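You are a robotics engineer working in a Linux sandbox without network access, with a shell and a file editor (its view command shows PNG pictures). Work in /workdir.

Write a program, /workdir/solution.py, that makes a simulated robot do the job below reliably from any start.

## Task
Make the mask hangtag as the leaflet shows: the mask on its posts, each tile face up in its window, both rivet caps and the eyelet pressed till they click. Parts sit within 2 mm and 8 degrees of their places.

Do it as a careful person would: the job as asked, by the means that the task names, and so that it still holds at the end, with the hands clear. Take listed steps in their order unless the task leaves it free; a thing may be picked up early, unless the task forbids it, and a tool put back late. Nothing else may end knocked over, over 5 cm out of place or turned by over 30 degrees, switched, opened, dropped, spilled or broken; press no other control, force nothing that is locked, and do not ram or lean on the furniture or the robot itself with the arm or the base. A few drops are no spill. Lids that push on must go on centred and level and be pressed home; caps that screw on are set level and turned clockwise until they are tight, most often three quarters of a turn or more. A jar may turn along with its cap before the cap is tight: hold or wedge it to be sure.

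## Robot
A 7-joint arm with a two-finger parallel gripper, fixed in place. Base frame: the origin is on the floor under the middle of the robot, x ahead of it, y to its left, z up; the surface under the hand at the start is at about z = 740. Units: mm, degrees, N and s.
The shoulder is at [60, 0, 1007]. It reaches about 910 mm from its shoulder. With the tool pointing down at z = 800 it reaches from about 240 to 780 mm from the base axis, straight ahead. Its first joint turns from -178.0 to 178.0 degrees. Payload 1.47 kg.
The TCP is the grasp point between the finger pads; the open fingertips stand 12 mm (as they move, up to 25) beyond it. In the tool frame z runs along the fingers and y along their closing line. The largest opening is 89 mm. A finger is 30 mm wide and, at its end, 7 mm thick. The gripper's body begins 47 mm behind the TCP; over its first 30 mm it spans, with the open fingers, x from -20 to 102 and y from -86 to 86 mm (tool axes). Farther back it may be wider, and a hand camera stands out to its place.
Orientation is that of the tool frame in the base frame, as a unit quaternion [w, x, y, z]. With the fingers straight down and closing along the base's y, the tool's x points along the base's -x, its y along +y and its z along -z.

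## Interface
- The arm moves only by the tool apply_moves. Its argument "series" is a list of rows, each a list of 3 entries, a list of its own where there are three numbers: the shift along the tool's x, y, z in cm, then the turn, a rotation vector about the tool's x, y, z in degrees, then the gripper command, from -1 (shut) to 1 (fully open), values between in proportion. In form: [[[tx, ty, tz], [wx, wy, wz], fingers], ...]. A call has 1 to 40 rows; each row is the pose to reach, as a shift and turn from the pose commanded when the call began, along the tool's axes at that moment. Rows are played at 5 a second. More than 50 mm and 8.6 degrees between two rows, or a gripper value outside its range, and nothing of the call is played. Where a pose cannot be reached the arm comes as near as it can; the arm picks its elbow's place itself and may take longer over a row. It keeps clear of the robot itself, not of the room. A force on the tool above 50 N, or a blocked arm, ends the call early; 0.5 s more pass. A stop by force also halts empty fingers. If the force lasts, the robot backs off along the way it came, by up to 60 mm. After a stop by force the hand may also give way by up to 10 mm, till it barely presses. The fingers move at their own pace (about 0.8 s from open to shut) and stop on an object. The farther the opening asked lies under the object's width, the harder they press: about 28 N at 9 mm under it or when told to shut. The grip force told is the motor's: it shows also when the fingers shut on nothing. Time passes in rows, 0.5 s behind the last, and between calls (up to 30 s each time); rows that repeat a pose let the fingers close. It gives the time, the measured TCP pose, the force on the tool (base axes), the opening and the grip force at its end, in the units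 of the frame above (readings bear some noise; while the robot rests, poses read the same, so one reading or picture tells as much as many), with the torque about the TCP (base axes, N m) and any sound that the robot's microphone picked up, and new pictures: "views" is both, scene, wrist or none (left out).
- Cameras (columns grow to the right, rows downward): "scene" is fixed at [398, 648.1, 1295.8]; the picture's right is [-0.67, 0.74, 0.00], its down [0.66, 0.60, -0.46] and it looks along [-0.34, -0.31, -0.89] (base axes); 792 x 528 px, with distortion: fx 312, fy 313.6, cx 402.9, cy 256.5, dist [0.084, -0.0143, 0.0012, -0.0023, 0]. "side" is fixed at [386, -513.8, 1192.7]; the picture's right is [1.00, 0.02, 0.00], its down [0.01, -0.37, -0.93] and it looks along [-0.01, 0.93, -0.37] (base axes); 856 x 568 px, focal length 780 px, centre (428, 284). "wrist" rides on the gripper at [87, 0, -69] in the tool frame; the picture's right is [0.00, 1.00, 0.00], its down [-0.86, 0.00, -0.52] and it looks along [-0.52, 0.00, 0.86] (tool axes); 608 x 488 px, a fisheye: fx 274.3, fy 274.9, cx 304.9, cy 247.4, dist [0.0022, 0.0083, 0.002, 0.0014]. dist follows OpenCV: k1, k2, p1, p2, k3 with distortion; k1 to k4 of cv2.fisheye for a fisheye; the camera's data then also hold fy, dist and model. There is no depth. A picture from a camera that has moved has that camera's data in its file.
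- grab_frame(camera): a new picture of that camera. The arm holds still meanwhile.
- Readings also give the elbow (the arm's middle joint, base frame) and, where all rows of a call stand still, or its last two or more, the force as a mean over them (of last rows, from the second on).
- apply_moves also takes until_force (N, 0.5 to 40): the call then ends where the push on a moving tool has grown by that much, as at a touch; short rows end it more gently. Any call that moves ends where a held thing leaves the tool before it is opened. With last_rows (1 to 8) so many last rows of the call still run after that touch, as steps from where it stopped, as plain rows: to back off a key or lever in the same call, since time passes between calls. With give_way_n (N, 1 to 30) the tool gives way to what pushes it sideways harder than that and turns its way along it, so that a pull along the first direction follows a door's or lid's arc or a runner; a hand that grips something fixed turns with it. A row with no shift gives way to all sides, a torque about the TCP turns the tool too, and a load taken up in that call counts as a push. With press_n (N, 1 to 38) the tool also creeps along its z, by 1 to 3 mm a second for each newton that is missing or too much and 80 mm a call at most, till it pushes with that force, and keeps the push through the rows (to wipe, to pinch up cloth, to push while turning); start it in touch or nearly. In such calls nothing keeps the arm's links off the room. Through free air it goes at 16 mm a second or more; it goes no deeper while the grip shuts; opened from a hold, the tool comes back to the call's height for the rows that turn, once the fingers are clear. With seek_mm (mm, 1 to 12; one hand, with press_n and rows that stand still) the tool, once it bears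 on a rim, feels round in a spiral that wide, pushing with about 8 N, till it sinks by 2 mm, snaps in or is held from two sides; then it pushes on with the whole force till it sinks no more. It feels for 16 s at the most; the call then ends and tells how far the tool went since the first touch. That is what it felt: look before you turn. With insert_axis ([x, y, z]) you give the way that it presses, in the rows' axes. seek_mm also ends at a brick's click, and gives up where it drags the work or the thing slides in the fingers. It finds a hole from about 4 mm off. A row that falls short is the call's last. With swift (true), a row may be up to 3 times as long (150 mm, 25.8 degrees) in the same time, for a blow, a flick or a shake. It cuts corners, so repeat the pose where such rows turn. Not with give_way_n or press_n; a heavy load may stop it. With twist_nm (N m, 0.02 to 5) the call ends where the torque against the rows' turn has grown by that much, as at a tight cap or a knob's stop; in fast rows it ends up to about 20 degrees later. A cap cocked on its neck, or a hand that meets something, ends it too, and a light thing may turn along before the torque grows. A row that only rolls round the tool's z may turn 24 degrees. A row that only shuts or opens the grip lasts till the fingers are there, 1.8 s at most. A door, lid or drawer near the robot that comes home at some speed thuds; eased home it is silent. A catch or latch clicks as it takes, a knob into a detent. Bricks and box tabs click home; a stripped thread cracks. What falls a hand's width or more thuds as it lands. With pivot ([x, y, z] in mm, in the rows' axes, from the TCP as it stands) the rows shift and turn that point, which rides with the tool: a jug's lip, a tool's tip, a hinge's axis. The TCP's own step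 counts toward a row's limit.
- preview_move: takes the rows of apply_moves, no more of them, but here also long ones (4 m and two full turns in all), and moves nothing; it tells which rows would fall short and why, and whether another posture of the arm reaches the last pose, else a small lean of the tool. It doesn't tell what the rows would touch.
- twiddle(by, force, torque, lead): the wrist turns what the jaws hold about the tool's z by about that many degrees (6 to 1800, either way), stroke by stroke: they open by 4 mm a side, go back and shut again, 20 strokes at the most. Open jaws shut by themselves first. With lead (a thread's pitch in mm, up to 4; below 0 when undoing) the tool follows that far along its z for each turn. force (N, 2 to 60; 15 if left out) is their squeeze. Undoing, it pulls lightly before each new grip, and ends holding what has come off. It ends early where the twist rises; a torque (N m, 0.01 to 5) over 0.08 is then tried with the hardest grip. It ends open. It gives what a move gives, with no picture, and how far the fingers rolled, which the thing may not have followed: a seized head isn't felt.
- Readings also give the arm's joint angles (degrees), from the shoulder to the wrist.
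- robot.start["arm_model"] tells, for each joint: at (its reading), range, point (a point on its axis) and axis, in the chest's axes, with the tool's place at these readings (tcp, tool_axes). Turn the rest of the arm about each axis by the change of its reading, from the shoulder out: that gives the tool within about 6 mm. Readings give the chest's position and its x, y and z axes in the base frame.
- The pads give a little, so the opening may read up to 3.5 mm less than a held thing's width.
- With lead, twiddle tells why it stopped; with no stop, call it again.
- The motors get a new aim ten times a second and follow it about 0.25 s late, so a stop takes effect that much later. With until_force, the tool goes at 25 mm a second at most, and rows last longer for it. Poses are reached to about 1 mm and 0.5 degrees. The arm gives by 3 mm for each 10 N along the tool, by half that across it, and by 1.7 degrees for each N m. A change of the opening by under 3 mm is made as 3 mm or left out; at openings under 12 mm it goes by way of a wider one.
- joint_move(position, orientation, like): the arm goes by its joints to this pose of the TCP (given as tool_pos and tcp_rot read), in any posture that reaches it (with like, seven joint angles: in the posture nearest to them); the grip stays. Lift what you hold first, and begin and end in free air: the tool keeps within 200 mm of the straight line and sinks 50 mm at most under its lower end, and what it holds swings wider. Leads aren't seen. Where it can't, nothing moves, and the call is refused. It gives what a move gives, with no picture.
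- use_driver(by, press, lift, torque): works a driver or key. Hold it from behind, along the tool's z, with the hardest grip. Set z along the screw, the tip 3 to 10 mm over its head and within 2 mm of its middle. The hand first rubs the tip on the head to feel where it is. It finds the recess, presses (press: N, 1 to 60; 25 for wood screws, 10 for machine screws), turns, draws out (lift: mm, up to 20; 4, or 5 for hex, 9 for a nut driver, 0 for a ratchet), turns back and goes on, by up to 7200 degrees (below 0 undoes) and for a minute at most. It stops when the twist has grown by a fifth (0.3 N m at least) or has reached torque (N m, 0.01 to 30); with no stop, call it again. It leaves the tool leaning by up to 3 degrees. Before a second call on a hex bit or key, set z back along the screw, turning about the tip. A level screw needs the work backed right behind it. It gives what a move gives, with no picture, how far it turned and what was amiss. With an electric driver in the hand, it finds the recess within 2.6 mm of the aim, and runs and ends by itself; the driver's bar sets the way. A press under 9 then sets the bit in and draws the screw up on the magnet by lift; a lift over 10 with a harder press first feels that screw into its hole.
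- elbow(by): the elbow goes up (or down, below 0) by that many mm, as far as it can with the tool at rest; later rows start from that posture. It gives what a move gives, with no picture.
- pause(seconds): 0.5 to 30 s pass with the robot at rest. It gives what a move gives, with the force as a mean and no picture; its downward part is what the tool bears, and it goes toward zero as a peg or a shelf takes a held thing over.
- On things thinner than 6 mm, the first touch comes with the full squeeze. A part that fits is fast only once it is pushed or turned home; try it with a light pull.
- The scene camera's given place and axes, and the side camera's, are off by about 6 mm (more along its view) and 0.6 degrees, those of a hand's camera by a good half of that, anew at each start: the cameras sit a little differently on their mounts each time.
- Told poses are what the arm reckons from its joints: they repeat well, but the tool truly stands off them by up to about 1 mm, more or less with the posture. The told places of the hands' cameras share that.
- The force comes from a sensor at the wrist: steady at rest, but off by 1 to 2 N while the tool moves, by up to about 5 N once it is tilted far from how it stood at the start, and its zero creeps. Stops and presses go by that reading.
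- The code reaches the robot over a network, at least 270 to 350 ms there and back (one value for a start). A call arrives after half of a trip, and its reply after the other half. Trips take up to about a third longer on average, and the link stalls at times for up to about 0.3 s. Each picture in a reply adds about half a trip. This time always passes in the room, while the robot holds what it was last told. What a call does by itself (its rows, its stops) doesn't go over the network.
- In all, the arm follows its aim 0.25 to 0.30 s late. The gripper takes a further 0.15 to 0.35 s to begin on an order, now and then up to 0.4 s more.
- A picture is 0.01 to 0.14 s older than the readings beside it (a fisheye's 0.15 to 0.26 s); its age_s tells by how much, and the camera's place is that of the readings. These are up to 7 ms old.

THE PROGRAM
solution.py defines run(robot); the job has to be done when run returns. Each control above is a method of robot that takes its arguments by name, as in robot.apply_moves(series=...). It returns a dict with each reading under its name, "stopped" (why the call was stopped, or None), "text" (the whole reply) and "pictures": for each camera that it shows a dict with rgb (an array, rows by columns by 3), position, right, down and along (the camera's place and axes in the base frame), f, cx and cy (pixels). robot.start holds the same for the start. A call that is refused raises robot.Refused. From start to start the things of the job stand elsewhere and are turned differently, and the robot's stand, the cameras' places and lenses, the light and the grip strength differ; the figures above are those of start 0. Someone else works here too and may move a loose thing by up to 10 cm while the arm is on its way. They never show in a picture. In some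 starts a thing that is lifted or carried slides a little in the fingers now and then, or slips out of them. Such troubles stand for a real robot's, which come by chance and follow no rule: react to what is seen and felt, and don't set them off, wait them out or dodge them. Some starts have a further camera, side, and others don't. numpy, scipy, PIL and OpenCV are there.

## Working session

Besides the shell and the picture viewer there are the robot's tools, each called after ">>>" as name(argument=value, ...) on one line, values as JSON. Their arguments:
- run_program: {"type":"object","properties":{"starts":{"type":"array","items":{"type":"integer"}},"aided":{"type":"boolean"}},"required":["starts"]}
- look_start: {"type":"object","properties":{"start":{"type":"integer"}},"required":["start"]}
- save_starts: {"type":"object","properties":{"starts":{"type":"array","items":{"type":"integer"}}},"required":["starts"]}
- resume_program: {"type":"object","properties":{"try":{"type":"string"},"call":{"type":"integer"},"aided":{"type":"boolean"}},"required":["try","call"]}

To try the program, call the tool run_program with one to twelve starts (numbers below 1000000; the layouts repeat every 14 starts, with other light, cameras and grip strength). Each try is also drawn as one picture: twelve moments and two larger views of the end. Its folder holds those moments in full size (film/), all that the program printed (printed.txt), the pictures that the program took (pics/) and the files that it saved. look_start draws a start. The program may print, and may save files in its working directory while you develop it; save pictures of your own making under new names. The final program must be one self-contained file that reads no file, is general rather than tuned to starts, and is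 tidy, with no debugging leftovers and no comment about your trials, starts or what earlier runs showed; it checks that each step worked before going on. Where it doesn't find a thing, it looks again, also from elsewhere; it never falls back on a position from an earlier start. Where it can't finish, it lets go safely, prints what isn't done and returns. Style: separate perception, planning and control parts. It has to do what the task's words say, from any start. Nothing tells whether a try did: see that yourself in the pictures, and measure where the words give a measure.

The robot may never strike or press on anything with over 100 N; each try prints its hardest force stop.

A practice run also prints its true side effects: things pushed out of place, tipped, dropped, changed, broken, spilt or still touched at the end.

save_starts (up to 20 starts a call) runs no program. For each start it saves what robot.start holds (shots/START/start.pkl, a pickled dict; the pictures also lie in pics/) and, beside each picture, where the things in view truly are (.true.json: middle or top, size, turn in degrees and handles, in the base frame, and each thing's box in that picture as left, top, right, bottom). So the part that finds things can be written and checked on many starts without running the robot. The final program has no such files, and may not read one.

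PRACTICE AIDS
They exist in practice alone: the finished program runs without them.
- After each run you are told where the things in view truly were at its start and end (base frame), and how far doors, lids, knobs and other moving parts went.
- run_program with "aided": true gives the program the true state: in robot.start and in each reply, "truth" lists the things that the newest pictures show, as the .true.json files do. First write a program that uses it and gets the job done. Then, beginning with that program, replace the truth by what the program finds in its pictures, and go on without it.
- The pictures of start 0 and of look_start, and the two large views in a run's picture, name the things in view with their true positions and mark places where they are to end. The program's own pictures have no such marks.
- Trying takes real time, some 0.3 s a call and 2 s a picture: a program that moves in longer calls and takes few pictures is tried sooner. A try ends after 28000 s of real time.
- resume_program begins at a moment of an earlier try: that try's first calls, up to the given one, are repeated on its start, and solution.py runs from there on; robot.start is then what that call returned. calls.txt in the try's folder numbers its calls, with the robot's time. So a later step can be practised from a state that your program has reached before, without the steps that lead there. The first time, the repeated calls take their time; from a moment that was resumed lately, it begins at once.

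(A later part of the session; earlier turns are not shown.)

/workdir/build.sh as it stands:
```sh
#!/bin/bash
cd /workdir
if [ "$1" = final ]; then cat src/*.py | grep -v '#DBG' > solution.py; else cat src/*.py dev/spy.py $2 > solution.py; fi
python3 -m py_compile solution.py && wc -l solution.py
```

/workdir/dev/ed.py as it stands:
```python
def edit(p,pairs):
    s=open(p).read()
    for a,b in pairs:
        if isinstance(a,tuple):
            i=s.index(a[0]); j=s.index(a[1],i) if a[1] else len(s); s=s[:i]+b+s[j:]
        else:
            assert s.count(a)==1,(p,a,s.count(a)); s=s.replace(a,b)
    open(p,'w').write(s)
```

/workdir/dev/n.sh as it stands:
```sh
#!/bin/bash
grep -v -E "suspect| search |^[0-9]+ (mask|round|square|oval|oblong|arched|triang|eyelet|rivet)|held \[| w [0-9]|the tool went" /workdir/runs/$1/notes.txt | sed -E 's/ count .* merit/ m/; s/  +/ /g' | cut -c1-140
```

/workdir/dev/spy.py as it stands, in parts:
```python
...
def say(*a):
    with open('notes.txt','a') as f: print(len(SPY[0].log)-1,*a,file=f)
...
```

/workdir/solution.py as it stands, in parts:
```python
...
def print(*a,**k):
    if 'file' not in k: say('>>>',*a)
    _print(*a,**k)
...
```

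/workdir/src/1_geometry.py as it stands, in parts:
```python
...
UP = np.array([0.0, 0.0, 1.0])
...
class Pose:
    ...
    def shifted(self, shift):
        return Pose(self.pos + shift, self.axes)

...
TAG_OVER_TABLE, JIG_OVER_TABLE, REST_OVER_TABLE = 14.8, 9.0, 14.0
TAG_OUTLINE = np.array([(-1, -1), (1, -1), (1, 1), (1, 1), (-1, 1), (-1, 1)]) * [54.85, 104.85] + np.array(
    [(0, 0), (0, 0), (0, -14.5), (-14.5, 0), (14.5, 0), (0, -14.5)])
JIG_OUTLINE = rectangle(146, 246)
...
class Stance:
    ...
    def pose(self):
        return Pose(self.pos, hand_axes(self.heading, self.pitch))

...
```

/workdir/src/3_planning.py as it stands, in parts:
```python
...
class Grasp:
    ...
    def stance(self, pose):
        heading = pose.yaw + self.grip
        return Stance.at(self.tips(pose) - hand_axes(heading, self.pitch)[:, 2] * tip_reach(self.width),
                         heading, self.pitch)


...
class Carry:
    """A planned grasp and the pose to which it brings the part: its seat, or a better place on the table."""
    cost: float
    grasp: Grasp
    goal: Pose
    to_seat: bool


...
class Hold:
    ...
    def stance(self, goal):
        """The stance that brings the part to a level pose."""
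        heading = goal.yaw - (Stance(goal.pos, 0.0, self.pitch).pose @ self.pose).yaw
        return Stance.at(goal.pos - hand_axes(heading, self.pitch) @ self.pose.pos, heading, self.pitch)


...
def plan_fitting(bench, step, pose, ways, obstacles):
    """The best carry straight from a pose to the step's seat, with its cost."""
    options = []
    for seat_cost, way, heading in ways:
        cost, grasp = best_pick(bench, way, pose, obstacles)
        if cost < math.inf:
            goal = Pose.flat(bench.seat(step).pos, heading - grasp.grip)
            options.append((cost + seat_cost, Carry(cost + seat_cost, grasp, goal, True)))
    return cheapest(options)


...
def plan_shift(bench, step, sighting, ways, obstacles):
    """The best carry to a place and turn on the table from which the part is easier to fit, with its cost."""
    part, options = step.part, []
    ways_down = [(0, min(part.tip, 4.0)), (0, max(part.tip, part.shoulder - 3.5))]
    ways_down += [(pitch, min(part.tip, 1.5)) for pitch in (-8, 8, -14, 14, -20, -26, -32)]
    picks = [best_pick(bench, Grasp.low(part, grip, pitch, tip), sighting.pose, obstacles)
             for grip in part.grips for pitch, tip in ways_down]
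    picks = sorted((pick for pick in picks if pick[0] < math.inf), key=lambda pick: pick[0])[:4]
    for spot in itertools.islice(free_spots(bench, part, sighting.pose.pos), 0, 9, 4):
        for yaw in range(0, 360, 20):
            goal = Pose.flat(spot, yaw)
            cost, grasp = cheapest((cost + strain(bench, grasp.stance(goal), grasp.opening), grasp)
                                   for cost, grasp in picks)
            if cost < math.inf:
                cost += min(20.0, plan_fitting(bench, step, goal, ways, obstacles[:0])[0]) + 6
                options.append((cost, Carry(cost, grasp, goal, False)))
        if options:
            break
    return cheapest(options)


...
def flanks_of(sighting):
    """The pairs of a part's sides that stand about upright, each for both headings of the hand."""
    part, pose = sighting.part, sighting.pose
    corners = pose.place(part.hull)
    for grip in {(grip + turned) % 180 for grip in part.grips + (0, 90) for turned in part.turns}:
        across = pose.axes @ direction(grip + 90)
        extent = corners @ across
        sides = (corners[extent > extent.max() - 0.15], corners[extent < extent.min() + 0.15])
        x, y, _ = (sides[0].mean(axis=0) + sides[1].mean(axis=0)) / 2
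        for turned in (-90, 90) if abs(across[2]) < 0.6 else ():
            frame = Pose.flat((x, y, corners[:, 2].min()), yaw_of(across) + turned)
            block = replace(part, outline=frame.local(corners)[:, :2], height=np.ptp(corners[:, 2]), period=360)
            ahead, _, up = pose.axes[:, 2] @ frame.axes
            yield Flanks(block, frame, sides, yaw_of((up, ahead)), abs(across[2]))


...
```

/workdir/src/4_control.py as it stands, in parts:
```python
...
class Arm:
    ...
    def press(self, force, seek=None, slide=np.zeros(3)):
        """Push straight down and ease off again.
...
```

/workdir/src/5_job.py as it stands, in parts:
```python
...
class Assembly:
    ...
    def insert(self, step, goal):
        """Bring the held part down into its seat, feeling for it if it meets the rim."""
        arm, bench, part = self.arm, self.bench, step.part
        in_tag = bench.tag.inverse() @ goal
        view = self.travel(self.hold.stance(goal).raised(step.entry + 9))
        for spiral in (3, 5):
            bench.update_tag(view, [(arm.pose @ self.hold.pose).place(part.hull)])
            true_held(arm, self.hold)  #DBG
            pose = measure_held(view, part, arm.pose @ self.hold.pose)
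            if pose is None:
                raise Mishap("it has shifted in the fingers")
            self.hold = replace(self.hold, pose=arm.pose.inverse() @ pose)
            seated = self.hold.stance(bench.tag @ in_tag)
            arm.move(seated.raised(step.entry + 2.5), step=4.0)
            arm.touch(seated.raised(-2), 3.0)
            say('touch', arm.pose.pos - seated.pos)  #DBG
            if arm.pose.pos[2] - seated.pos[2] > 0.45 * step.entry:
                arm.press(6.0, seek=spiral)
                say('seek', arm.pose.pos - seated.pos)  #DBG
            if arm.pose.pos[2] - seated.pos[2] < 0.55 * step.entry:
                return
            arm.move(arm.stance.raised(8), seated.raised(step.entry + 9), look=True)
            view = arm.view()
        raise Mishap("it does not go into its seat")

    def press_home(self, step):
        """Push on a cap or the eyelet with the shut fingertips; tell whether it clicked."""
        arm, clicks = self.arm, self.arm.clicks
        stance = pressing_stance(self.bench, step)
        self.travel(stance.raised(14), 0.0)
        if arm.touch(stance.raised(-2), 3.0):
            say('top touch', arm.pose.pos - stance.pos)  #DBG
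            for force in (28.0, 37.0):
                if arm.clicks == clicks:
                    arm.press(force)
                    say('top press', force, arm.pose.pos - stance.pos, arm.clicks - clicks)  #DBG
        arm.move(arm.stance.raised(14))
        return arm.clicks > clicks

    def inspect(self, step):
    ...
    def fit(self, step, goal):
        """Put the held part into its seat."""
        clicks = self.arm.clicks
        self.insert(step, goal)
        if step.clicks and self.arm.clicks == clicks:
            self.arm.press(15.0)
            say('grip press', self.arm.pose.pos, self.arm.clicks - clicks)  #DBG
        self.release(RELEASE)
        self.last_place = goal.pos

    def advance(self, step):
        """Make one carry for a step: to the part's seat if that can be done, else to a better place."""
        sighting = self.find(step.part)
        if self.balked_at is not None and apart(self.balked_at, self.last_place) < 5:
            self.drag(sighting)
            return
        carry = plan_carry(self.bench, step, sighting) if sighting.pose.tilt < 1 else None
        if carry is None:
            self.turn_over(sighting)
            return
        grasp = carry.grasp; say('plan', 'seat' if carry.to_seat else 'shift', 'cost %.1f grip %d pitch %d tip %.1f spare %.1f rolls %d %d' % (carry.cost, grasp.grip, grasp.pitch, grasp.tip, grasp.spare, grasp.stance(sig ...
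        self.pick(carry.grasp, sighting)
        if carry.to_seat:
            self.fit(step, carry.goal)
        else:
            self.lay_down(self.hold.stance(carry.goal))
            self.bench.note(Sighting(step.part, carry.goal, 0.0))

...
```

>>> run_program(starts=[67,68,69,70,71,72], aided=true)

```text
start 67: the program ran to its end; ended at 2231 s after 678 calls; force stops 0; side effects: none; picture: runs/030_start67/film.png
truly, at the start (base frame, mm): chipboard mask middle [283.0, 580.0, 756.0], turned -45.0 degrees; round tile middle [433.0, 215.0, 745.0], turned 101.0 degrees; square tile middle [503.0, 385.0, 745.0], turned -32.0 degrees; oval tile middle [625.0, 214.0, 745.0], turned -154.0 degrees; oblong tile middle [549.0, 211.0, 745.0], turned -88.0 degrees; arched tile middle [316.0, 506.0, 745.0], turned -19.0 degrees; triangular tile middle [551.0, 125.0, 745.0], turned -14.0 degrees; rivet cap middle [255.0, 443.0, 745.0], turned 30.0 degrees; rivet cap middle [154.0, 646.0, 745.0], turned -73.0 degrees; eyelet middle [165.0, 699.0, 745.0], turned 40.0 degrees; jumbo hangtag middle [392.0, 421.0, 757.0], turned -45.0 degrees; hangtag leaflet middle [558.0, 670.0, 873.0], turned -41.0 degrees
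truly, at the end (base frame, mm): chipboard mask middle [349.0, 405.0, 757.0], turned -45.0 degrees; round tile middle [457.0, 436.0, 757.0], turned 105.0 degrees; square tile middle [437.0, 416.0, 757.0], turned 46.0 degrees; oval tile middle [418.0, 396.0, 757.0], turned 135.0 degrees; oblong tile middle [397.0, 376.0, 757.0], turned -45.0 degrees; arched tile middle [378.0, 356.0, 757.0], turned -44.0 degrees; triangular tile middle [360.0, 338.0, 757.0], turned -45.0 degrees; rivet cap middle [369.0, 426.0, 764.0], turned 121.0 degrees; rivet cap middle [326.0, 382.0, 764.0], turned 141.0 degrees; eyelet middle [455.0, 484.0, 755.0], turned 51.0 degrees; jumbo hangtag middle [393.0, 421.0, 757.0], turned -45.0 degrees; hangtag leaflet middle [558.0, 670.0, 873.0], turned -41.0 degrees
mask: dropped on purpose
upper rivet cap: it no longer lies where it was seen
upper rivet cap: dropped on purpose
lower rivet cap: dropped on purpose
round tile: dropped on purpose
round tile: it slipped
oval tile: dropped on purpose
square tile: dropped on purpose
triangular tile: dropped on purpose
arched tile: dropped on purpose
oblong tile: dropped on purpose
eyelet: dropped on purpose
eyelet: the fingers came down on something
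eyelet: there is no way to take it where it lies
eyelet: stopped in row 21: the arm was blocked (arm near the robot's body); the commanded pose is now the measured one
The hangtag is complete.

start 68: the program ran to its end; ended at 1479 s after 443 calls; force stops 0; side effects: none; picture: runs/030_start68/film.png
truly, at the start (base frame, mm): chipboard mask middle [251.0, 535.0, 756.0], turned -50.0 degrees; round tile middle [360.0, 537.0, 745.0], turned -67.0 degrees; square tile middle [178.0, 294.0, 745.0], turned 83.0 degrees; oval tile middle [601.0, 90.0, 745.0], turned -133.0 degrees; oblong tile middle [539.0, 224.0, 745.0], turned -29.0 degrees; arched tile middle [372.0, 240.0, 745.0], turned 77.0 degrees; triangular tile middle [436.0, 250.0, 745.0], turned 84.0 degrees; rivet cap middle [-18.0, 519.0, 745.0], turned 41.0 degrees; rivet cap middle [225.0, 291.0, 745.0], turned -38.0 degrees; eyelet middle [159.0, 368.0, 745.0], turned -46.0 degrees; jumbo hangtag middle [357.0, 385.0, 757.0], turned -45.0 degrees; hangtag leaflet middle [546.0, 549.0, 873.0], turned -45.0 degrees
truly, at the end (base frame, mm): chipboard mask middle [314.0, 369.0, 757.0], turned -45.0 degrees; round tile middle [422.0, 400.0, 757.0], turned -162.0 degrees; square tile middle [402.0, 380.0, 757.0], turned 135.0 degrees; oval tile middle [382.0, 361.0, 757.0], turned -44.0 degrees; oblong tile middle [363.0, 341.0, 757.0], turned -45.0 degrees; arched tile middle [343.0, 321.0, 757.0], turned -44.0 degrees; triangular tile middle [323.0, 299.0, 757.0], turned -165.0 degrees; rivet cap middle [291.0, 347.0, 764.0], turned 130.0 degrees; rivet cap middle [334.0, 390.0, 764.0], turned -138.0 degrees; eyelet middle [420.0, 448.0, 755.0], turned -122.0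 degrees; jumbo hangtag middle [358.0, 385.0, 757.0], turned -45.0 degrees; hangtag leaflet middle [546.0, 549.0, 873.0], turned -45.0 degrees
mask: dropped on purpose
mask: the fingers came down on something
mask: it slipped
mask: it slipped
upper rivet cap: dropped on purpose
lower rivet cap: dropped on purpose
round tile: dropped on purpose
oval tile: dropped on purpose
square tile: dropped on purpose
triangular tile: dropped on purpose
arched tile: dropped on purpose
oblong tile: dropped on purpose
eyelet: dropped on purpose
The hangtag is complete.

start 69: the program ran to its end; ended at 1447 s after 456 calls; force stops 0; side effects: none; picture: runs/030_start69/film.png
truly, at the start (base frame, mm): chipboard mask middle [560.0, 310.0, 756.0], turned -90.0 degrees; round tile middle [484.0, -93.0, 745.0], turned -100.0 degrees; square tile middle [640.0, -255.0, 745.0], turned -46.0 degrees; oval tile middle [338.0, -10.0, 745.0], turned -177.0 degrees; oblong tile middle [642.0, 31.0, 745.0], turned -173.0 degrees; arched tile middle [340.0, -79.0, 745.0], turned -169.0 degrees; triangular tile middle [499.0, -5.0, 745.0], turned 165.0 degrees; rivet cap middle [375.0, 256.0, 745.0], turned -83.0 degrees; rivet cap middle [548.0, -3.0, 745.0], turned -8.0 degrees; eyelet middle [478.0, 253.0, 745.0], turned 168.0 degrees; jumbo hangtag middle [525.0, 120.0, 757.0], turned -90.0 degrees
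truly, at the end (base frame, mm): chipboard mask middle [483.0, 139.0, 757.0], turned -90.0 degrees; round tile middle [582.0, 85.0, 757.0], turned 22.0 degrees; square tile middle [554.0, 85.0, 757.0], turned 90.0 degrees; oval tile middle [526.0, 85.0, 757.0], turned 90.0 degrees; oblong tile middle [498.0, 85.0, 757.0], turned 90.0 degrees; arched tile middle [470.0, 85.0, 757.0], turned -90.0 degrees; triangular tile middle [441.0, 87.0, 757.0], turned 30.0 degrees; rivet cap middle [451.0, 140.0, 764.0], turned 105.0 degrees; rivet cap middle [512.0, 140.0, 764.0], turned -76.0 degrees; eyelet middle [614.0, 120.0, 755.0], turned -94.0 degrees; jumbo hangtag middle [525.0, 120.0, 757.0], turned -90.0 degrees; hangtag leaflet middle [806.0, 0.0, 873.0], turned -99.0 degrees
mask: dropped on purpose
upper rivet cap: dropped on purpose
lower rivet cap: dropped on purpose
round tile: dropped on purpose
oval tile: dropped on purpose
square tile: dropped on purpose
triangular tile: dropped on purpose
arched tile: dropped on purpose
oblong tile: dropped on purpose
oblong tile: stopped in row 3: the held thing left the tool; the commanded pose is now the measured one
eyelet: dropped on purpose
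The hangtag is complete.

start 70: the program ran to its end; ended at 2232 s after 681 calls; force stops 0; side effects: none; picture: runs/030_start70/film.png
truly, at the start (base frame, mm): chipboard mask middle [283.0, 509.0, 756.0], turned -45.0 degrees; round tile middle [500.0, 92.0, 745.0], turned 174.0 degrees; square tile middle [433.0, 79.0, 745.0], turned 79.0 degrees; oval tile middle [539.0, 231.0, 745.0], turned 63.0 degrees; oblong tile middle [481.0, 213.0, 745.0], turned 136.0 degrees; arched tile middle [592.0, 131.0, 745.0], turned 61.0 degrees; triangular tile middle [396.0, 187.0, 745.0], turned 113.0 degrees; rivet cap middle [472.0, 259.0, 745.0], turned -121.0 degrees; rivet cap middle [171.0, 306.0, 745.0], turned 133.0 degrees; eyelet middle [162.0, 531.0, 745.0], turned 36.0 degrees; jumbo hangtag middle [392.0, 350.0, 757.0], turned -45.0 degrees
truly, at the end (base frame, mm): chipboard mask middle [348.0, 335.0, 757.0], turned -45.0 degrees; round tile middle [456.0, 365.0, 757.0], turned -163.0 degrees; square tile middle [437.0, 345.0, 757.0], turned 135.0 degrees; oval tile middle [416.0, 326.0, 757.0], turned -45.0 degrees; oblong tile middle [397.0, 306.0, 757.0], turned -46.0 degrees; arched tile middle [377.0, 286.0, 757.0], turned -45.0 degrees; triangular tile middle [355.0, 266.0, 757.0], turned 75.0 degrees; rivet cap middle [369.0, 355.0, 764.0], turned -180.0 degrees; rivet cap middle [325.0, 312.0, 764.0], turned -60.0 degrees; eyelet middle [455.0, 413.0, 755.0], turned -38.0 degrees; jumbo hangtag middle [392.0, 350.0, 757.0], turned -45.0 degrees; hangtag leaflet middle [609.0, 608.0, 873.0], turned -44.0 degrees
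mask: dropped on purpose
upper rivet cap: dropped on purpose
upper rivet cap: it slipped
upper rivet cap: it slipped
lower rivet cap: dropped on purpose
round tile: dropped on purpose
oval tile: dropped on purpose
square tile: dropped on purpose
triangular tile: dropped on purpose
arched tile: dropped on purpose
oblong tile: dropped on purpose
oblong tile: it slipped
eyelet: dropped on purpose
eyelet: the fingers came down on something
The hangtag is complete.

start 71: the program ran to its end; ended at 1250 s after 396 calls; force stops 0; side effects: none; picture: runs/030_start71/film.png
truly, at the start (base frame, mm): chipboard mask middle [246.0, 624.0, 756.0], turned -40.0 degrees; round tile middle [433.0, 330.0, 745.0], turned -129.0 degrees; square tile middle [528.0, 287.0, 745.0], turned -116.0 degrees; oval tile middle [537.0, 375.0, 745.0], turned 36.0 degrees; oblong tile middle [214.0, 344.0, 745.0], turned -114.0 degrees; arched tile middle [262.0, 515.0, 745.0], turned -82.0 degrees; triangular tile middle [343.0, 203.0, 745.0], turned -96.0 degrees; rivet cap middle [388.0, 319.0, 745.0], turned -125.0 degrees; rivet cap middle [285.0, 716.0, 745.0], turned 1.0 degrees; eyelet middle [183.0, 535.0, 745.0], turned 137.0 degrees
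truly, at the end (base frame, mm): chipboard mask middle [313.0, 440.0, 757.0], turned -45.0 degrees; round tile middle [422.0, 471.0, 757.0], turned -98.0 degrees; square tile middle [402.0, 452.0, 757.0], turned 135.0 degrees; oval tile middle [382.0, 431.0, 757.0], turned 135.0 degrees; oblong tile middle [362.0, 412.0, 757.0], turned 135.0 degrees; arched tile middle [343.0, 392.0, 757.0], turned -43.0 degrees; triangular tile middle [321.0, 373.0, 757.0], turned 75.0 degrees; rivet cap middle [334.0, 461.0, 764.0], turned 18.0 degrees; rivet cap middle [291.0, 418.0, 764.0], turned 56.0 degrees; eyelet middle [420.0, 519.0, 755.0], turned 161.0 degrees; jumbo hangtag middle [357.0, 456.0, 757.0], turned -45.0 degrees; hangtag leaflet middle [637.0, 569.0, 873.0], turned -30.0 degrees
mask: dropped on purpose
upper rivet cap: it no longer lies where it was seen
upper rivet cap: it slipped
lower rivet cap: dropped on purpose
round tile: dropped on purpose
oval tile: dropped on purpose
square tile: dropped on purpose
square tile: it slipped
triangular tile: dropped on purpose
arched tile: dropped on purpose
oblong tile: dropped on purpose
oblong tile: it slipped
eyelet: dropped on purpose
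The hangtag is complete.

start 72: the program ran to its end; ended at 1669 s after 532 calls; force stops 0; side effects: none; picture: runs/030_start72/film.png
truly, at the start (base frame, mm): chipboard mask middle [323.0, 546.0, 756.0], turned -41.0 degrees; round tile middle [543.0, 295.0, 745.0], turned 61.0 degrees; square tile middle [478.0, 99.0, 745.0], turned 126.0 degrees; oval tile middle [450.0, 226.0, 745.0], turned -54.0 degrees; oblong tile middle [619.0, 123.0, 745.0], turned -129.0 degrees; arched tile middle [701.0, 101.0, 745.0], turned 15.0 degrees; triangular tile middle [488.0, 284.0, 745.0], turned -112.0 degrees; rivet cap middle [400.0, 583.0, 745.0], turned -180.0 degrees; rivet cap middle [251.0, 624.0, 745.0], turned -12.0 degrees; eyelet middle [225.0, 430.0, 745.0], turned 149.0 degrees; jumbo hangtag middle [428.0, 386.0, 757.0], turned -45.0 degrees
truly, at the end (base frame, mm): chipboard mask middle [384.0, 370.0, 757.0], turned -45.0 degrees; round tile middle [492.0, 400.0, 757.0], turned 88.0 degrees; square tile middle [472.0, 380.0, 757.0], turned -46.0 degrees; oval tile middle [452.0, 361.0, 757.0], turned -46.0 degrees; oblong tile middle [432.0, 341.0, 757.0], turned -45.0 degrees; arched tile middle [413.0, 322.0, 757.0], turned -45.0 degrees; triangular tile middle [393.0, 299.0, 757.0], turned -165.0 degrees; rivet cap middle [404.0, 391.0, 764.0], turned -156.0 degrees; rivet cap middle [361.0, 348.0, 764.0], turned 124.0 degrees; eyelet middle [491.0, 448.0, 755.0], turned -28.0 degrees; jumbo hangtag middle [428.0, 386.0, 757.0], turned -45.0 degrees; hangtag leaflet middle [574.0, 644.0, 873.0], turned -56.0 degrees
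mask: dropped on purpose
mask: stopped in row 1: the held thing left the tool; the commanded pose is now the measured one
mask: it slipped
mask: it slipped
upper rivet cap: dropped on purpose
lower rivet cap: dropped on purpose
round tile: dropped on purpose
oval tile: dropped on purpose
square tile: dropped on purpose
triangular tile: dropped on purpose
triangular tile: it does not go into its seat
arched tile: dropped on purpose
oblong tile: it slipped
eyelet: dropped on purpose
eyelet: it slipped
The hangtag is complete.
```

```bash
cd /workdir; echo 67; dev/n.sh 030_start67 | sed -n '/===== eyelet/,$p' | head -34 | cut -c1-135; echo 68; dev/n.sh 030_start68 | sed -n '/===== mask/,/===== upper/p' | cut -c1-135 | head -30
```

```text
67
519 ===== eyelet
519 plan seat cost 0.7 grip 195 pitch 0 tip 5.4 spare 14.0 rolls 66 -83 [164.2 699. 740. ] [454.7 482.9 749.3]
527 DROP way [291.5 585.4 806.3] 0
527 >>> eyelet: dropped on purpose
534 study eyelet [310.9 570.7 749.9] tilt 179 m 151
534 true [312.0, 571.0, 750.0] tilt 180 yaw 6.0 | seen yaw -29
534 turnover cost 79.2 tilt 179 take -65 put 36 aside -7 tip 1.3 width 19.6 spare 14.0 rolls 52 -72 [310.9 570.7 745.5] [194.8 512. 768
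540 touched at [-0.6 -0.2 7.1]
540 >>> eyelet: the fingers came down on something
548 study eyelet [310.9 571. 749.7] tilt 179 m 161
548 true [312.0, 571.0, 750.0] tilt 180 yaw 6.0 | seen yaw -126
552 drag [310.9 571.1 778.6] 0 [ 19.8 -19.8 0. ]
553 drag touch [0.4 0.4 0.5] [1.7, 1.3, 0.1]
555 drag end [ 20. -20. -1.3] [1.6, 1.7, -0.4]
565 study eyelet [317.6 564.7 749.7] tilt 179 m 153
565 true [318.0, 565.0, 750.0] tilt 180 yaw 9.0 | seen yaw 158
579 >>> eyelet: there is no way to take it where it lies
584 study eyelet [317.6 564.7 749.8] tilt 179 m 152
584 true [318.0, 565.0, 750.0] tilt 180 yaw 9.0 | seen yaw -103
588 drag [317.5 564.7 778.7] 0 [ 19.8 -19.8 0. ]
589 drag touch [-0.1 -0.1 0.3] [1.3, 1.5, 0.2]
591 drag end [ 19.9 -19.6 -0.7] [1.4, 1.3, -0.2]
601 study eyelet [324.4 561. 748.7] tilt 154 m 139
601 true [325.0, 561.0, 749.0] tilt 153 yaw 9.0 | seen yaw -62
601 turnover cost 91.3 tilt 154 take 0 put -60 aside -10 tip 6.3 width 19.7 spare 14.0 rolls -71 76 [323.5 561.9 740.5] [228.4 472.3 77
619 study eyelet [242.7 474.4 749.6] tilt 89 m 126
619 true [243.0, 474.0, 750.0] tilt 90 yaw -97.0 | seen yaw 35
619 turnover cost 7.7 tilt 89 take 16 put -62 aside -5 tip 0.3 width 19.6 spare 14.0 rolls 74 76 [245.4 474.1 739.8] [199.4 471.7 764.3
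627 ["stopped in row 21: the arm was blocked (arm near the robot's body); the commanded pose is now the measured one"] 18.7
627 >>> eyelet: stopped in row 21: the arm was blocked (arm near the robot's body); the commanded pose is now the measured one
637 study eyelet [242.6 474.4 749.3] tilt 90 m 125
637 true [243.0, 475.0, 749.0] tilt 90 yaw -97.0 | seen yaw 15
637 turnover cost 8.7 tilt 90 take 16 put -62 aside -5 tip 0.5 width 19.6 spare 14.0 rolls 74 76 [245.3 474. 739.5] [199.3 471.7 764.3]
654 study eyelet [213.4 470.8 744.5] tilt 0 m 172
68
15 ===== mask
15 plan seat cost 0.3 grip 270 pitch 0 tip -1.0 spare 14.0 rolls 30 10 [251.1 536.6 754.8] [313.6 371.3 755.2]
23 DROP way [261.8 509.2 806.4] 0
23 >>> mask: dropped on purpose
30 study mask [260.5 508.8 747.9] tilt 0 m 1057
30 true [261.0, 508.0, 747.0] tilt 0 yaw -49.0 | seen yaw -49
30 turnover cost 6.8 tilt 0 take 0 put 0 aside 0 tip 1.3 width 51.0 spare 14.0 rolls 27 -75 [255.6 504.6 745.9] [143.5 448.1 764.3]
36 touched at [-0.1 0.8 3.8]
36 >>> mask: the fingers came down on something
42 study mask [260.6 508.9 747.8] tilt 0 m 1052
42 true [261.0, 508.0, 747.0] tilt 0 yaw -49.0 | seen yaw -49
44 drag [260.1 508.5 774. ] 0 [ 19.8 -19.8 0. ]
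45 drag touch [-0.1 0.1 -0.7] [-0.3, 0.0, 0.7]
47 drag end [ 19.6 -19.6 -2.4] [-0.2, 0.4, 0.6]
58 study mask [265.4 504.3 747.5] tilt 11 m 1042
58 true [265.0, 503.0, 747.0] tilt 11 yaw -49.0 | seen yaw -49
58 turnover cost 21.8 tilt 11 take 0 put 0 aside 0 tip 6.3 width 77.7 spare 14.0 rolls -62 -75 [265.3 504.2 740.9] [138.4 451. 762.7]
66 >>> mask: it slipped
67 ['stopped in row 3: the held thing left the tool; the commanded pose is now the measured one'] 0.0
67 >>> mask: it slipped
75 study mask [138.2 448.6 742.9] tilt 0 m 1049
75 true [138.0, 447.0, 742.0] tilt 0 yaw -25.0 | seen yaw -25
75 plan seat cost 0.3 grip 270 pitch 0 tip -0.8 spare 14.0 rolls 15 10 [138.2 448.6 740.9] [313.6 371.3 755.2]
84 touch [0.1 0. 0.6]
88 seated? mask [ 0.1 -0.1 0.4] yaw 0.4 tilt 0.2 377 0.99
88 ===== upper rivet cap
```

```bash
cd /workdir; echo 72; dev/n.sh 030_start72 | sed -n '/===== mask/,/===== upper/p' | cut -c1-125 | head -30; grep -B14 -A3 "does not go into" runs/030_start72/notes.txt | sed -E 's/  +/ /g; s/free.*//' | cut -c1-130
```

```text
72
17 ===== mask
17 plan seat cost 0.3 grip 270 pitch 0 tip -1.0 spare 14.0 rolls 15 3 [323.2 546.9 754.6] [384.1 370. 754.7]
25 DROP way [340.9 496.2 805.9] 0
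25 >>> mask: dropped on purpose
32 study mask [340.3 495.4 745.9] tilt 8 m 1046
32 true [340.0, 495.0, 746.0] tilt 8 yaw -42.0 | seen yaw -42
32 turnover cost 65.4 tilt 8 take 0 put 0 aside 0 tip 6.3 width 51.1 spare 14.0 rolls 12 -75 [336. 490.5 740.4] [185.3 502.6 
38 ['stopped in row 1: the held thing left the tool; the commanded pose is now the measured one'] 0.0
38 >>> mask: stopped in row 1: the held thing left the tool; the commanded pose is now the measured one
46 study mask [353.7 485.4 742.4] tilt 0 m 1039
46 true [353.0, 485.0, 742.0] tilt 0 yaw -40.0 | seen yaw -40
46 turnover cost 1.1 tilt 0 take 0 put 0 aside -10 tip 0.3 width 77.7 spare 14.0 rolls 98 -73 [353.6 485.3 740.4] [171.1 509.
55 ['stopped in row 10: the held thing left the tool; the commanded pose is now the measured one'] 58.9
55 >>> mask: it slipped
56 >>> mask: it slipped
65 study mask [195.9 498.8 742.1] tilt 0 m 1049
65 true [196.0, 499.0, 742.0] tilt 0 yaw 138.0 | seen yaw 138
65 plan shift cost 6.5 grip 90 pitch 0 tip -0.5 spare 14.0 rolls 26 89 [195.9 498.8 740.1] [151.9 477.1 739.9]
76 plan seat cost 0.4 grip 270 pitch 0 tip -0.3 spare 14.0 rolls -90 3 [151.9 477.1 739.9] [384.1 370. 754.7]
87 touch [-0.2 -0.4 1.2]
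91 seated? mask [ 0.1 -0.6 0.3] yaw -0.0 tilt 0.3 375 0.98
91 ===== upper rivet cap
354 suspect [448.4 235.3 745.4] 0.84
358 study triangular tile [450.1 236.2 745.4] tilt 1 count 454 share 0.92 merit 305
358 true [451.0, 234.0, 745.0] tilt 0 yaw -165.0 | seen yaw -44
358 plan seat cost 0.0 grip 240 pitch 0 tip 5.5 spare 14.0 rolls 15 26 [450.1 236.2 739.9] [393.5 301.2 750.7]
363 true [-0.4 1.4 1.9] yaw -0 tilt 0 w 21.7
363 held [ 1.9 -0.7 0.2] yaw -0.9 52 0.87 
365 touch [-0.2 -0. 6.4]
366 ['the tool went since the first touch: [1.0, 2.0, -3.4]', 'stopped in row 2: it sank and bears again, or is held from two side
366 seek [1.4 2.2 2.9]
367 true [-2.6 2.6 2.1] yaw 1 tilt 0 w 21.7
367 held [-0.3 0.2 0. ] yaw 0.0 52 0.87 
369 touch [ 0.1 -0.7 6.3]
370 ['the tool went since the first touch: [1.5, 1.4, -3.3]', 'stopped in row 2: it sank and bears again, or is held from two side
370 seek [1.9 0.9 2.9]
371 >>> triangular tile: it does not go into its seat
377 search [409.7 212.3 859.9]
377 suspect [448.4 234.8 745.4] 0.83
381 study triangular tile [448.3 236.2 745.4] tilt 1 count 449 share 0.91 merit 300
```

```bash
cd /workdir; cat > /tmp/p.py <<'EOF'
import sys; sys.path.insert(0,'dev')
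from ed import edit
edit('src/3_planning.py',[
("""    for grip in {(grip + turned) % 180 for grip in part.grips + (0, 90) for turned in part.turns}:""",
"""    for grip in {(grip + turned) % 180 for grip in part.grips + (90,) for turned in part.turns}:""")])
edit('src/5_job.py',[
("""            if arm.pose.pos[2] - seated.pos[2] > 0.45 * step.entry:
""","""            met = arm.pose.pos[2]
            if met - seated.pos[2] > 0.45 * step.entry:
"""),
("""            if arm.pose.pos[2] - seated.pos[2] < 0.55 * step.entry:
""","""            if arm.pose.pos[2] < max(seated.pos[2] + 0.55 * step.entry, met - 0.85 * step.entry):
"""),
("""                if arm.clicks == clicks:
                    arm.press(force)
                    say('top press', force, arm.pose.pos - stance.pos, arm.clicks - clicks)  #DBG
""","""                arm.press(force)
                say('top press', force, arm.pose.pos - stance.pos, arm.clicks - clicks)  #DBG
                if arm.clicks > clicks:
                    break
"""),
("""        clicks = self.arm.clicks
        self.insert(step, goal)
        if step.clicks and self.arm.clicks == clicks:
""","""        self.insert(step, goal)
        if step.clicks:
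"""),
("say('grip press', self.arm.pose.pos, self.arm.clicks - clicks)","say('grip press', self.arm.pose.pos, self.arm.clicks)")])
EOF
python3 /tmp/p.py; ls v | grep -i -E "leaf|lf" ; ls start0/pics pics | head -20
```

```text
leaf.png
pics:

start0/pics:
000_scene.json
000_scene.png
000_side.json
000_side.png
000_wrist.json
000_wrist.png
```

View /workdir/v/leaf.png

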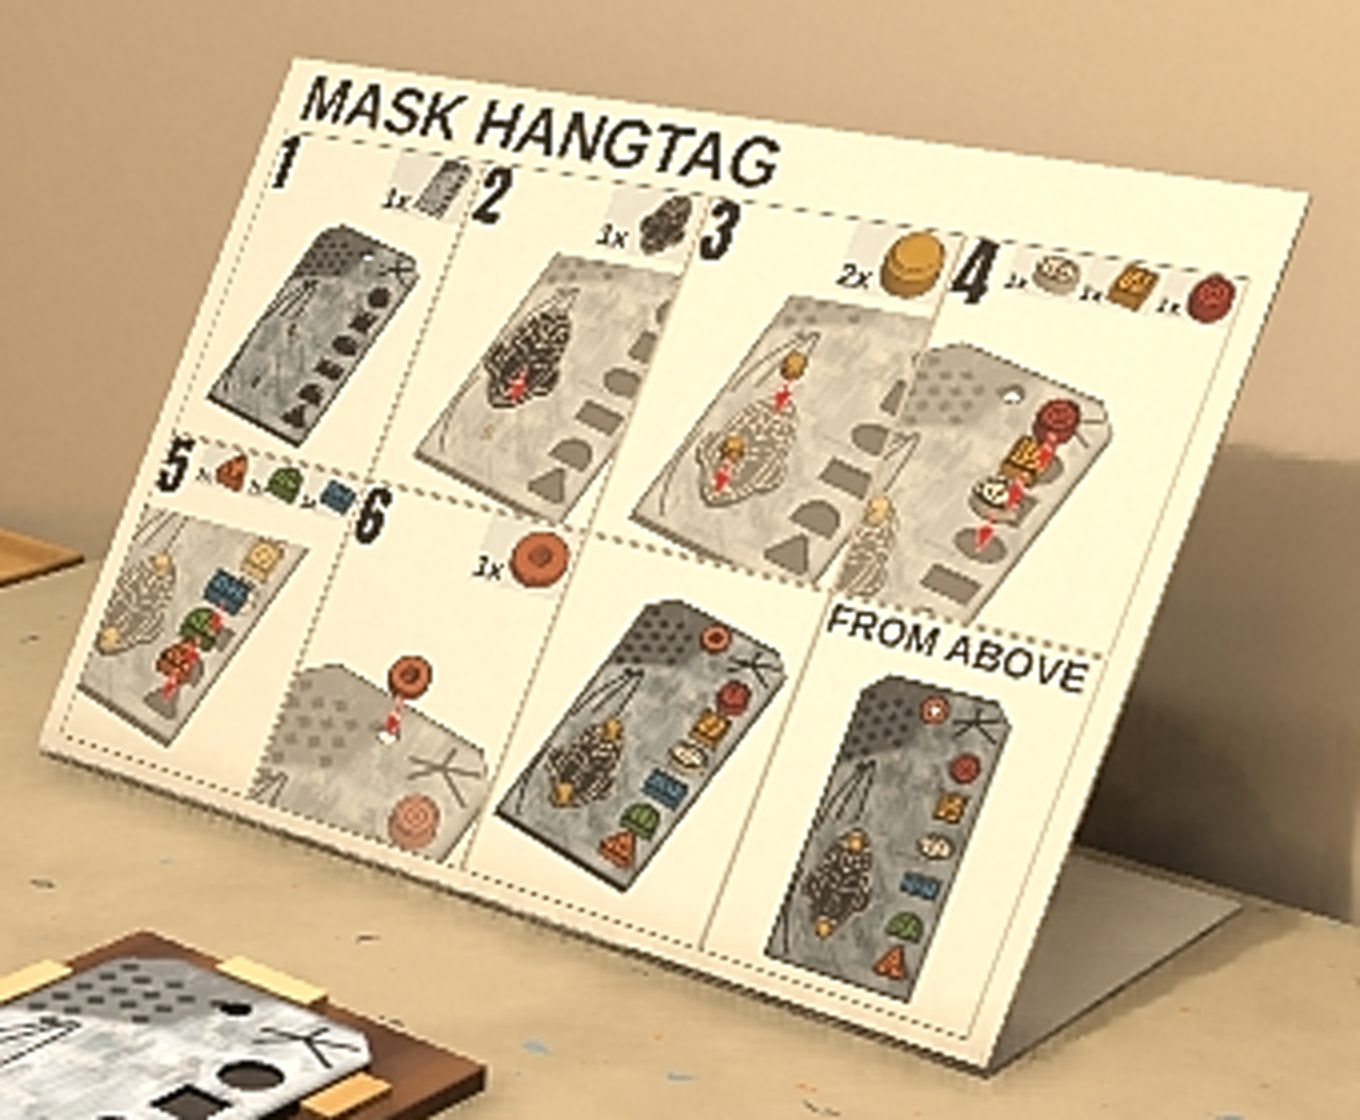

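```bash
cd /workdir; python3 - <<'EOF'
import sys; sys.path.insert(0,'dev')
from ed import edit
edit('src/5_job.py',[("        grasp = carry.grasp; say('plan'","        grasp = carry.grasp; say('plan'")])
EOF
./build.sh final; awk 'length>120{print FILENAME": "FNR": "length": "$0}' solution.py; python3 -m pyflakes solution.py 2>&1 | head; python3 - <<'EOF'
import ast,re,collections
s=open('/workdir/solution.py').read(); t=ast.parse(s)
words=collections.Counter(re.findall(r'[A-Za-z_]\w*',s))
for n in ast.walk(t):
    names=[]
    if isinstance(n,(ast.FunctionDef,ast.ClassDef)): names=[n.name]
    elif isinstance(n,ast.Name) and isinstance(n.ctx,ast.Store): names=[n.id]
    elif isinstance(n,ast.Attribute) and isinstance(n.ctx,ast.Store): names=[n.attr]
    elif isinstance(n,ast.AnnAssign): names=[n.target.id]
    for k in names:
        if words[k]<2: print('once:',k,n.lineno)
for f in ast.walk(t):
    if isinstance(f,ast.FunctionDef):
        st={n.id for n in ast.walk(f) if isinstance(n,ast.Name) and isinstance(n.ctx,ast.Store)}|{a.arg for a in f.args.args}
        ld={n.id for n in ast.walk(f) if isinstance(n,ast.Name) and isinstance(n.ctx,ast.Load)}
        u=st-ld-{'_','self'}
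        if u: print('unused in',f.name,u)
EOF
grep -n -E "say\(|true_|DBG|open\(|pickle" solution.py; grep -n "\.cost\b" solution.py
```

```text
1884 solution.py
solution.py: 1024: 121:             faces += [(JIG_OUTLINE, foot.shifted(UP * JIG_OVER_TABLE)), (TAG_OUTLINE, foot.shifted(UP * TAG_OVER_TABLE))]
python3.13: No module named pyflakes
once: __matmul__ 63
1353:def in_the_open(bench, stance, z):
1366:    return [over[0]] + [in_the_open(bench, stance, stance.pos[2]) for stance in over] + [over[1], goal]
1372:    stance = in_the_open(bench, stance, bench.table + height)
1389:    return [in_the_open(bench, Stance.at(spot, bearing_of(spot) - 180 - side * math.copysign(1, roll)),
1629:                arm.move(in_the_open(bench, arm.stance, bench.table + 120))
1865:        self.travel(in_the_open(self.bench, self.arm.stance, self.bench.table + 170), FULL_OPENING)
```

```bash
cd /workdir; cat > /tmp/p.py <<'EOF'
import sys; sys.path.insert(0,'dev')
from ed import edit
edit('src/2_perception.py',[
("""            faces += [(JIG_OUTLINE, foot.shifted(UP * JIG_OVER_TABLE)), (TAG_OUTLINE, foot.shifted(UP * TAG_OVER_TABLE))]
""","""            faces += [(JIG_OUTLINE, foot.shifted(UP * JIG_OVER_TABLE)),
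                      (TAG_OUTLINE, foot.shifted(UP * TAG_OVER_TABLE))]
""")])
edit('src/3_planning.py',[
('''better place on the table."""
    cost: float
''','''better place on the table."""
'''),
("Carry(cost + seat_cost, grasp, goal, True)","Carry(grasp, goal, True)"),
("Carry(cost, grasp, goal, False)","Carry(grasp, goal, False)")])
edit('src/5_job.py',[("'cost %.1f grip %d pitch %d tip %.1f spare %.1f rolls %d %d' % (carry.cost, ","'grip %d pitch %d tip %.1f spare %.1f rolls %d %d' % (")])
EOF
python3 /tmp/p.py; ./build.sh final; cp -r src /tmp/src_031; ls runs/016_start100
```

```text
1884 solution.py
calls.txt
film
film.png
pics
printed.txt
solution.py
```

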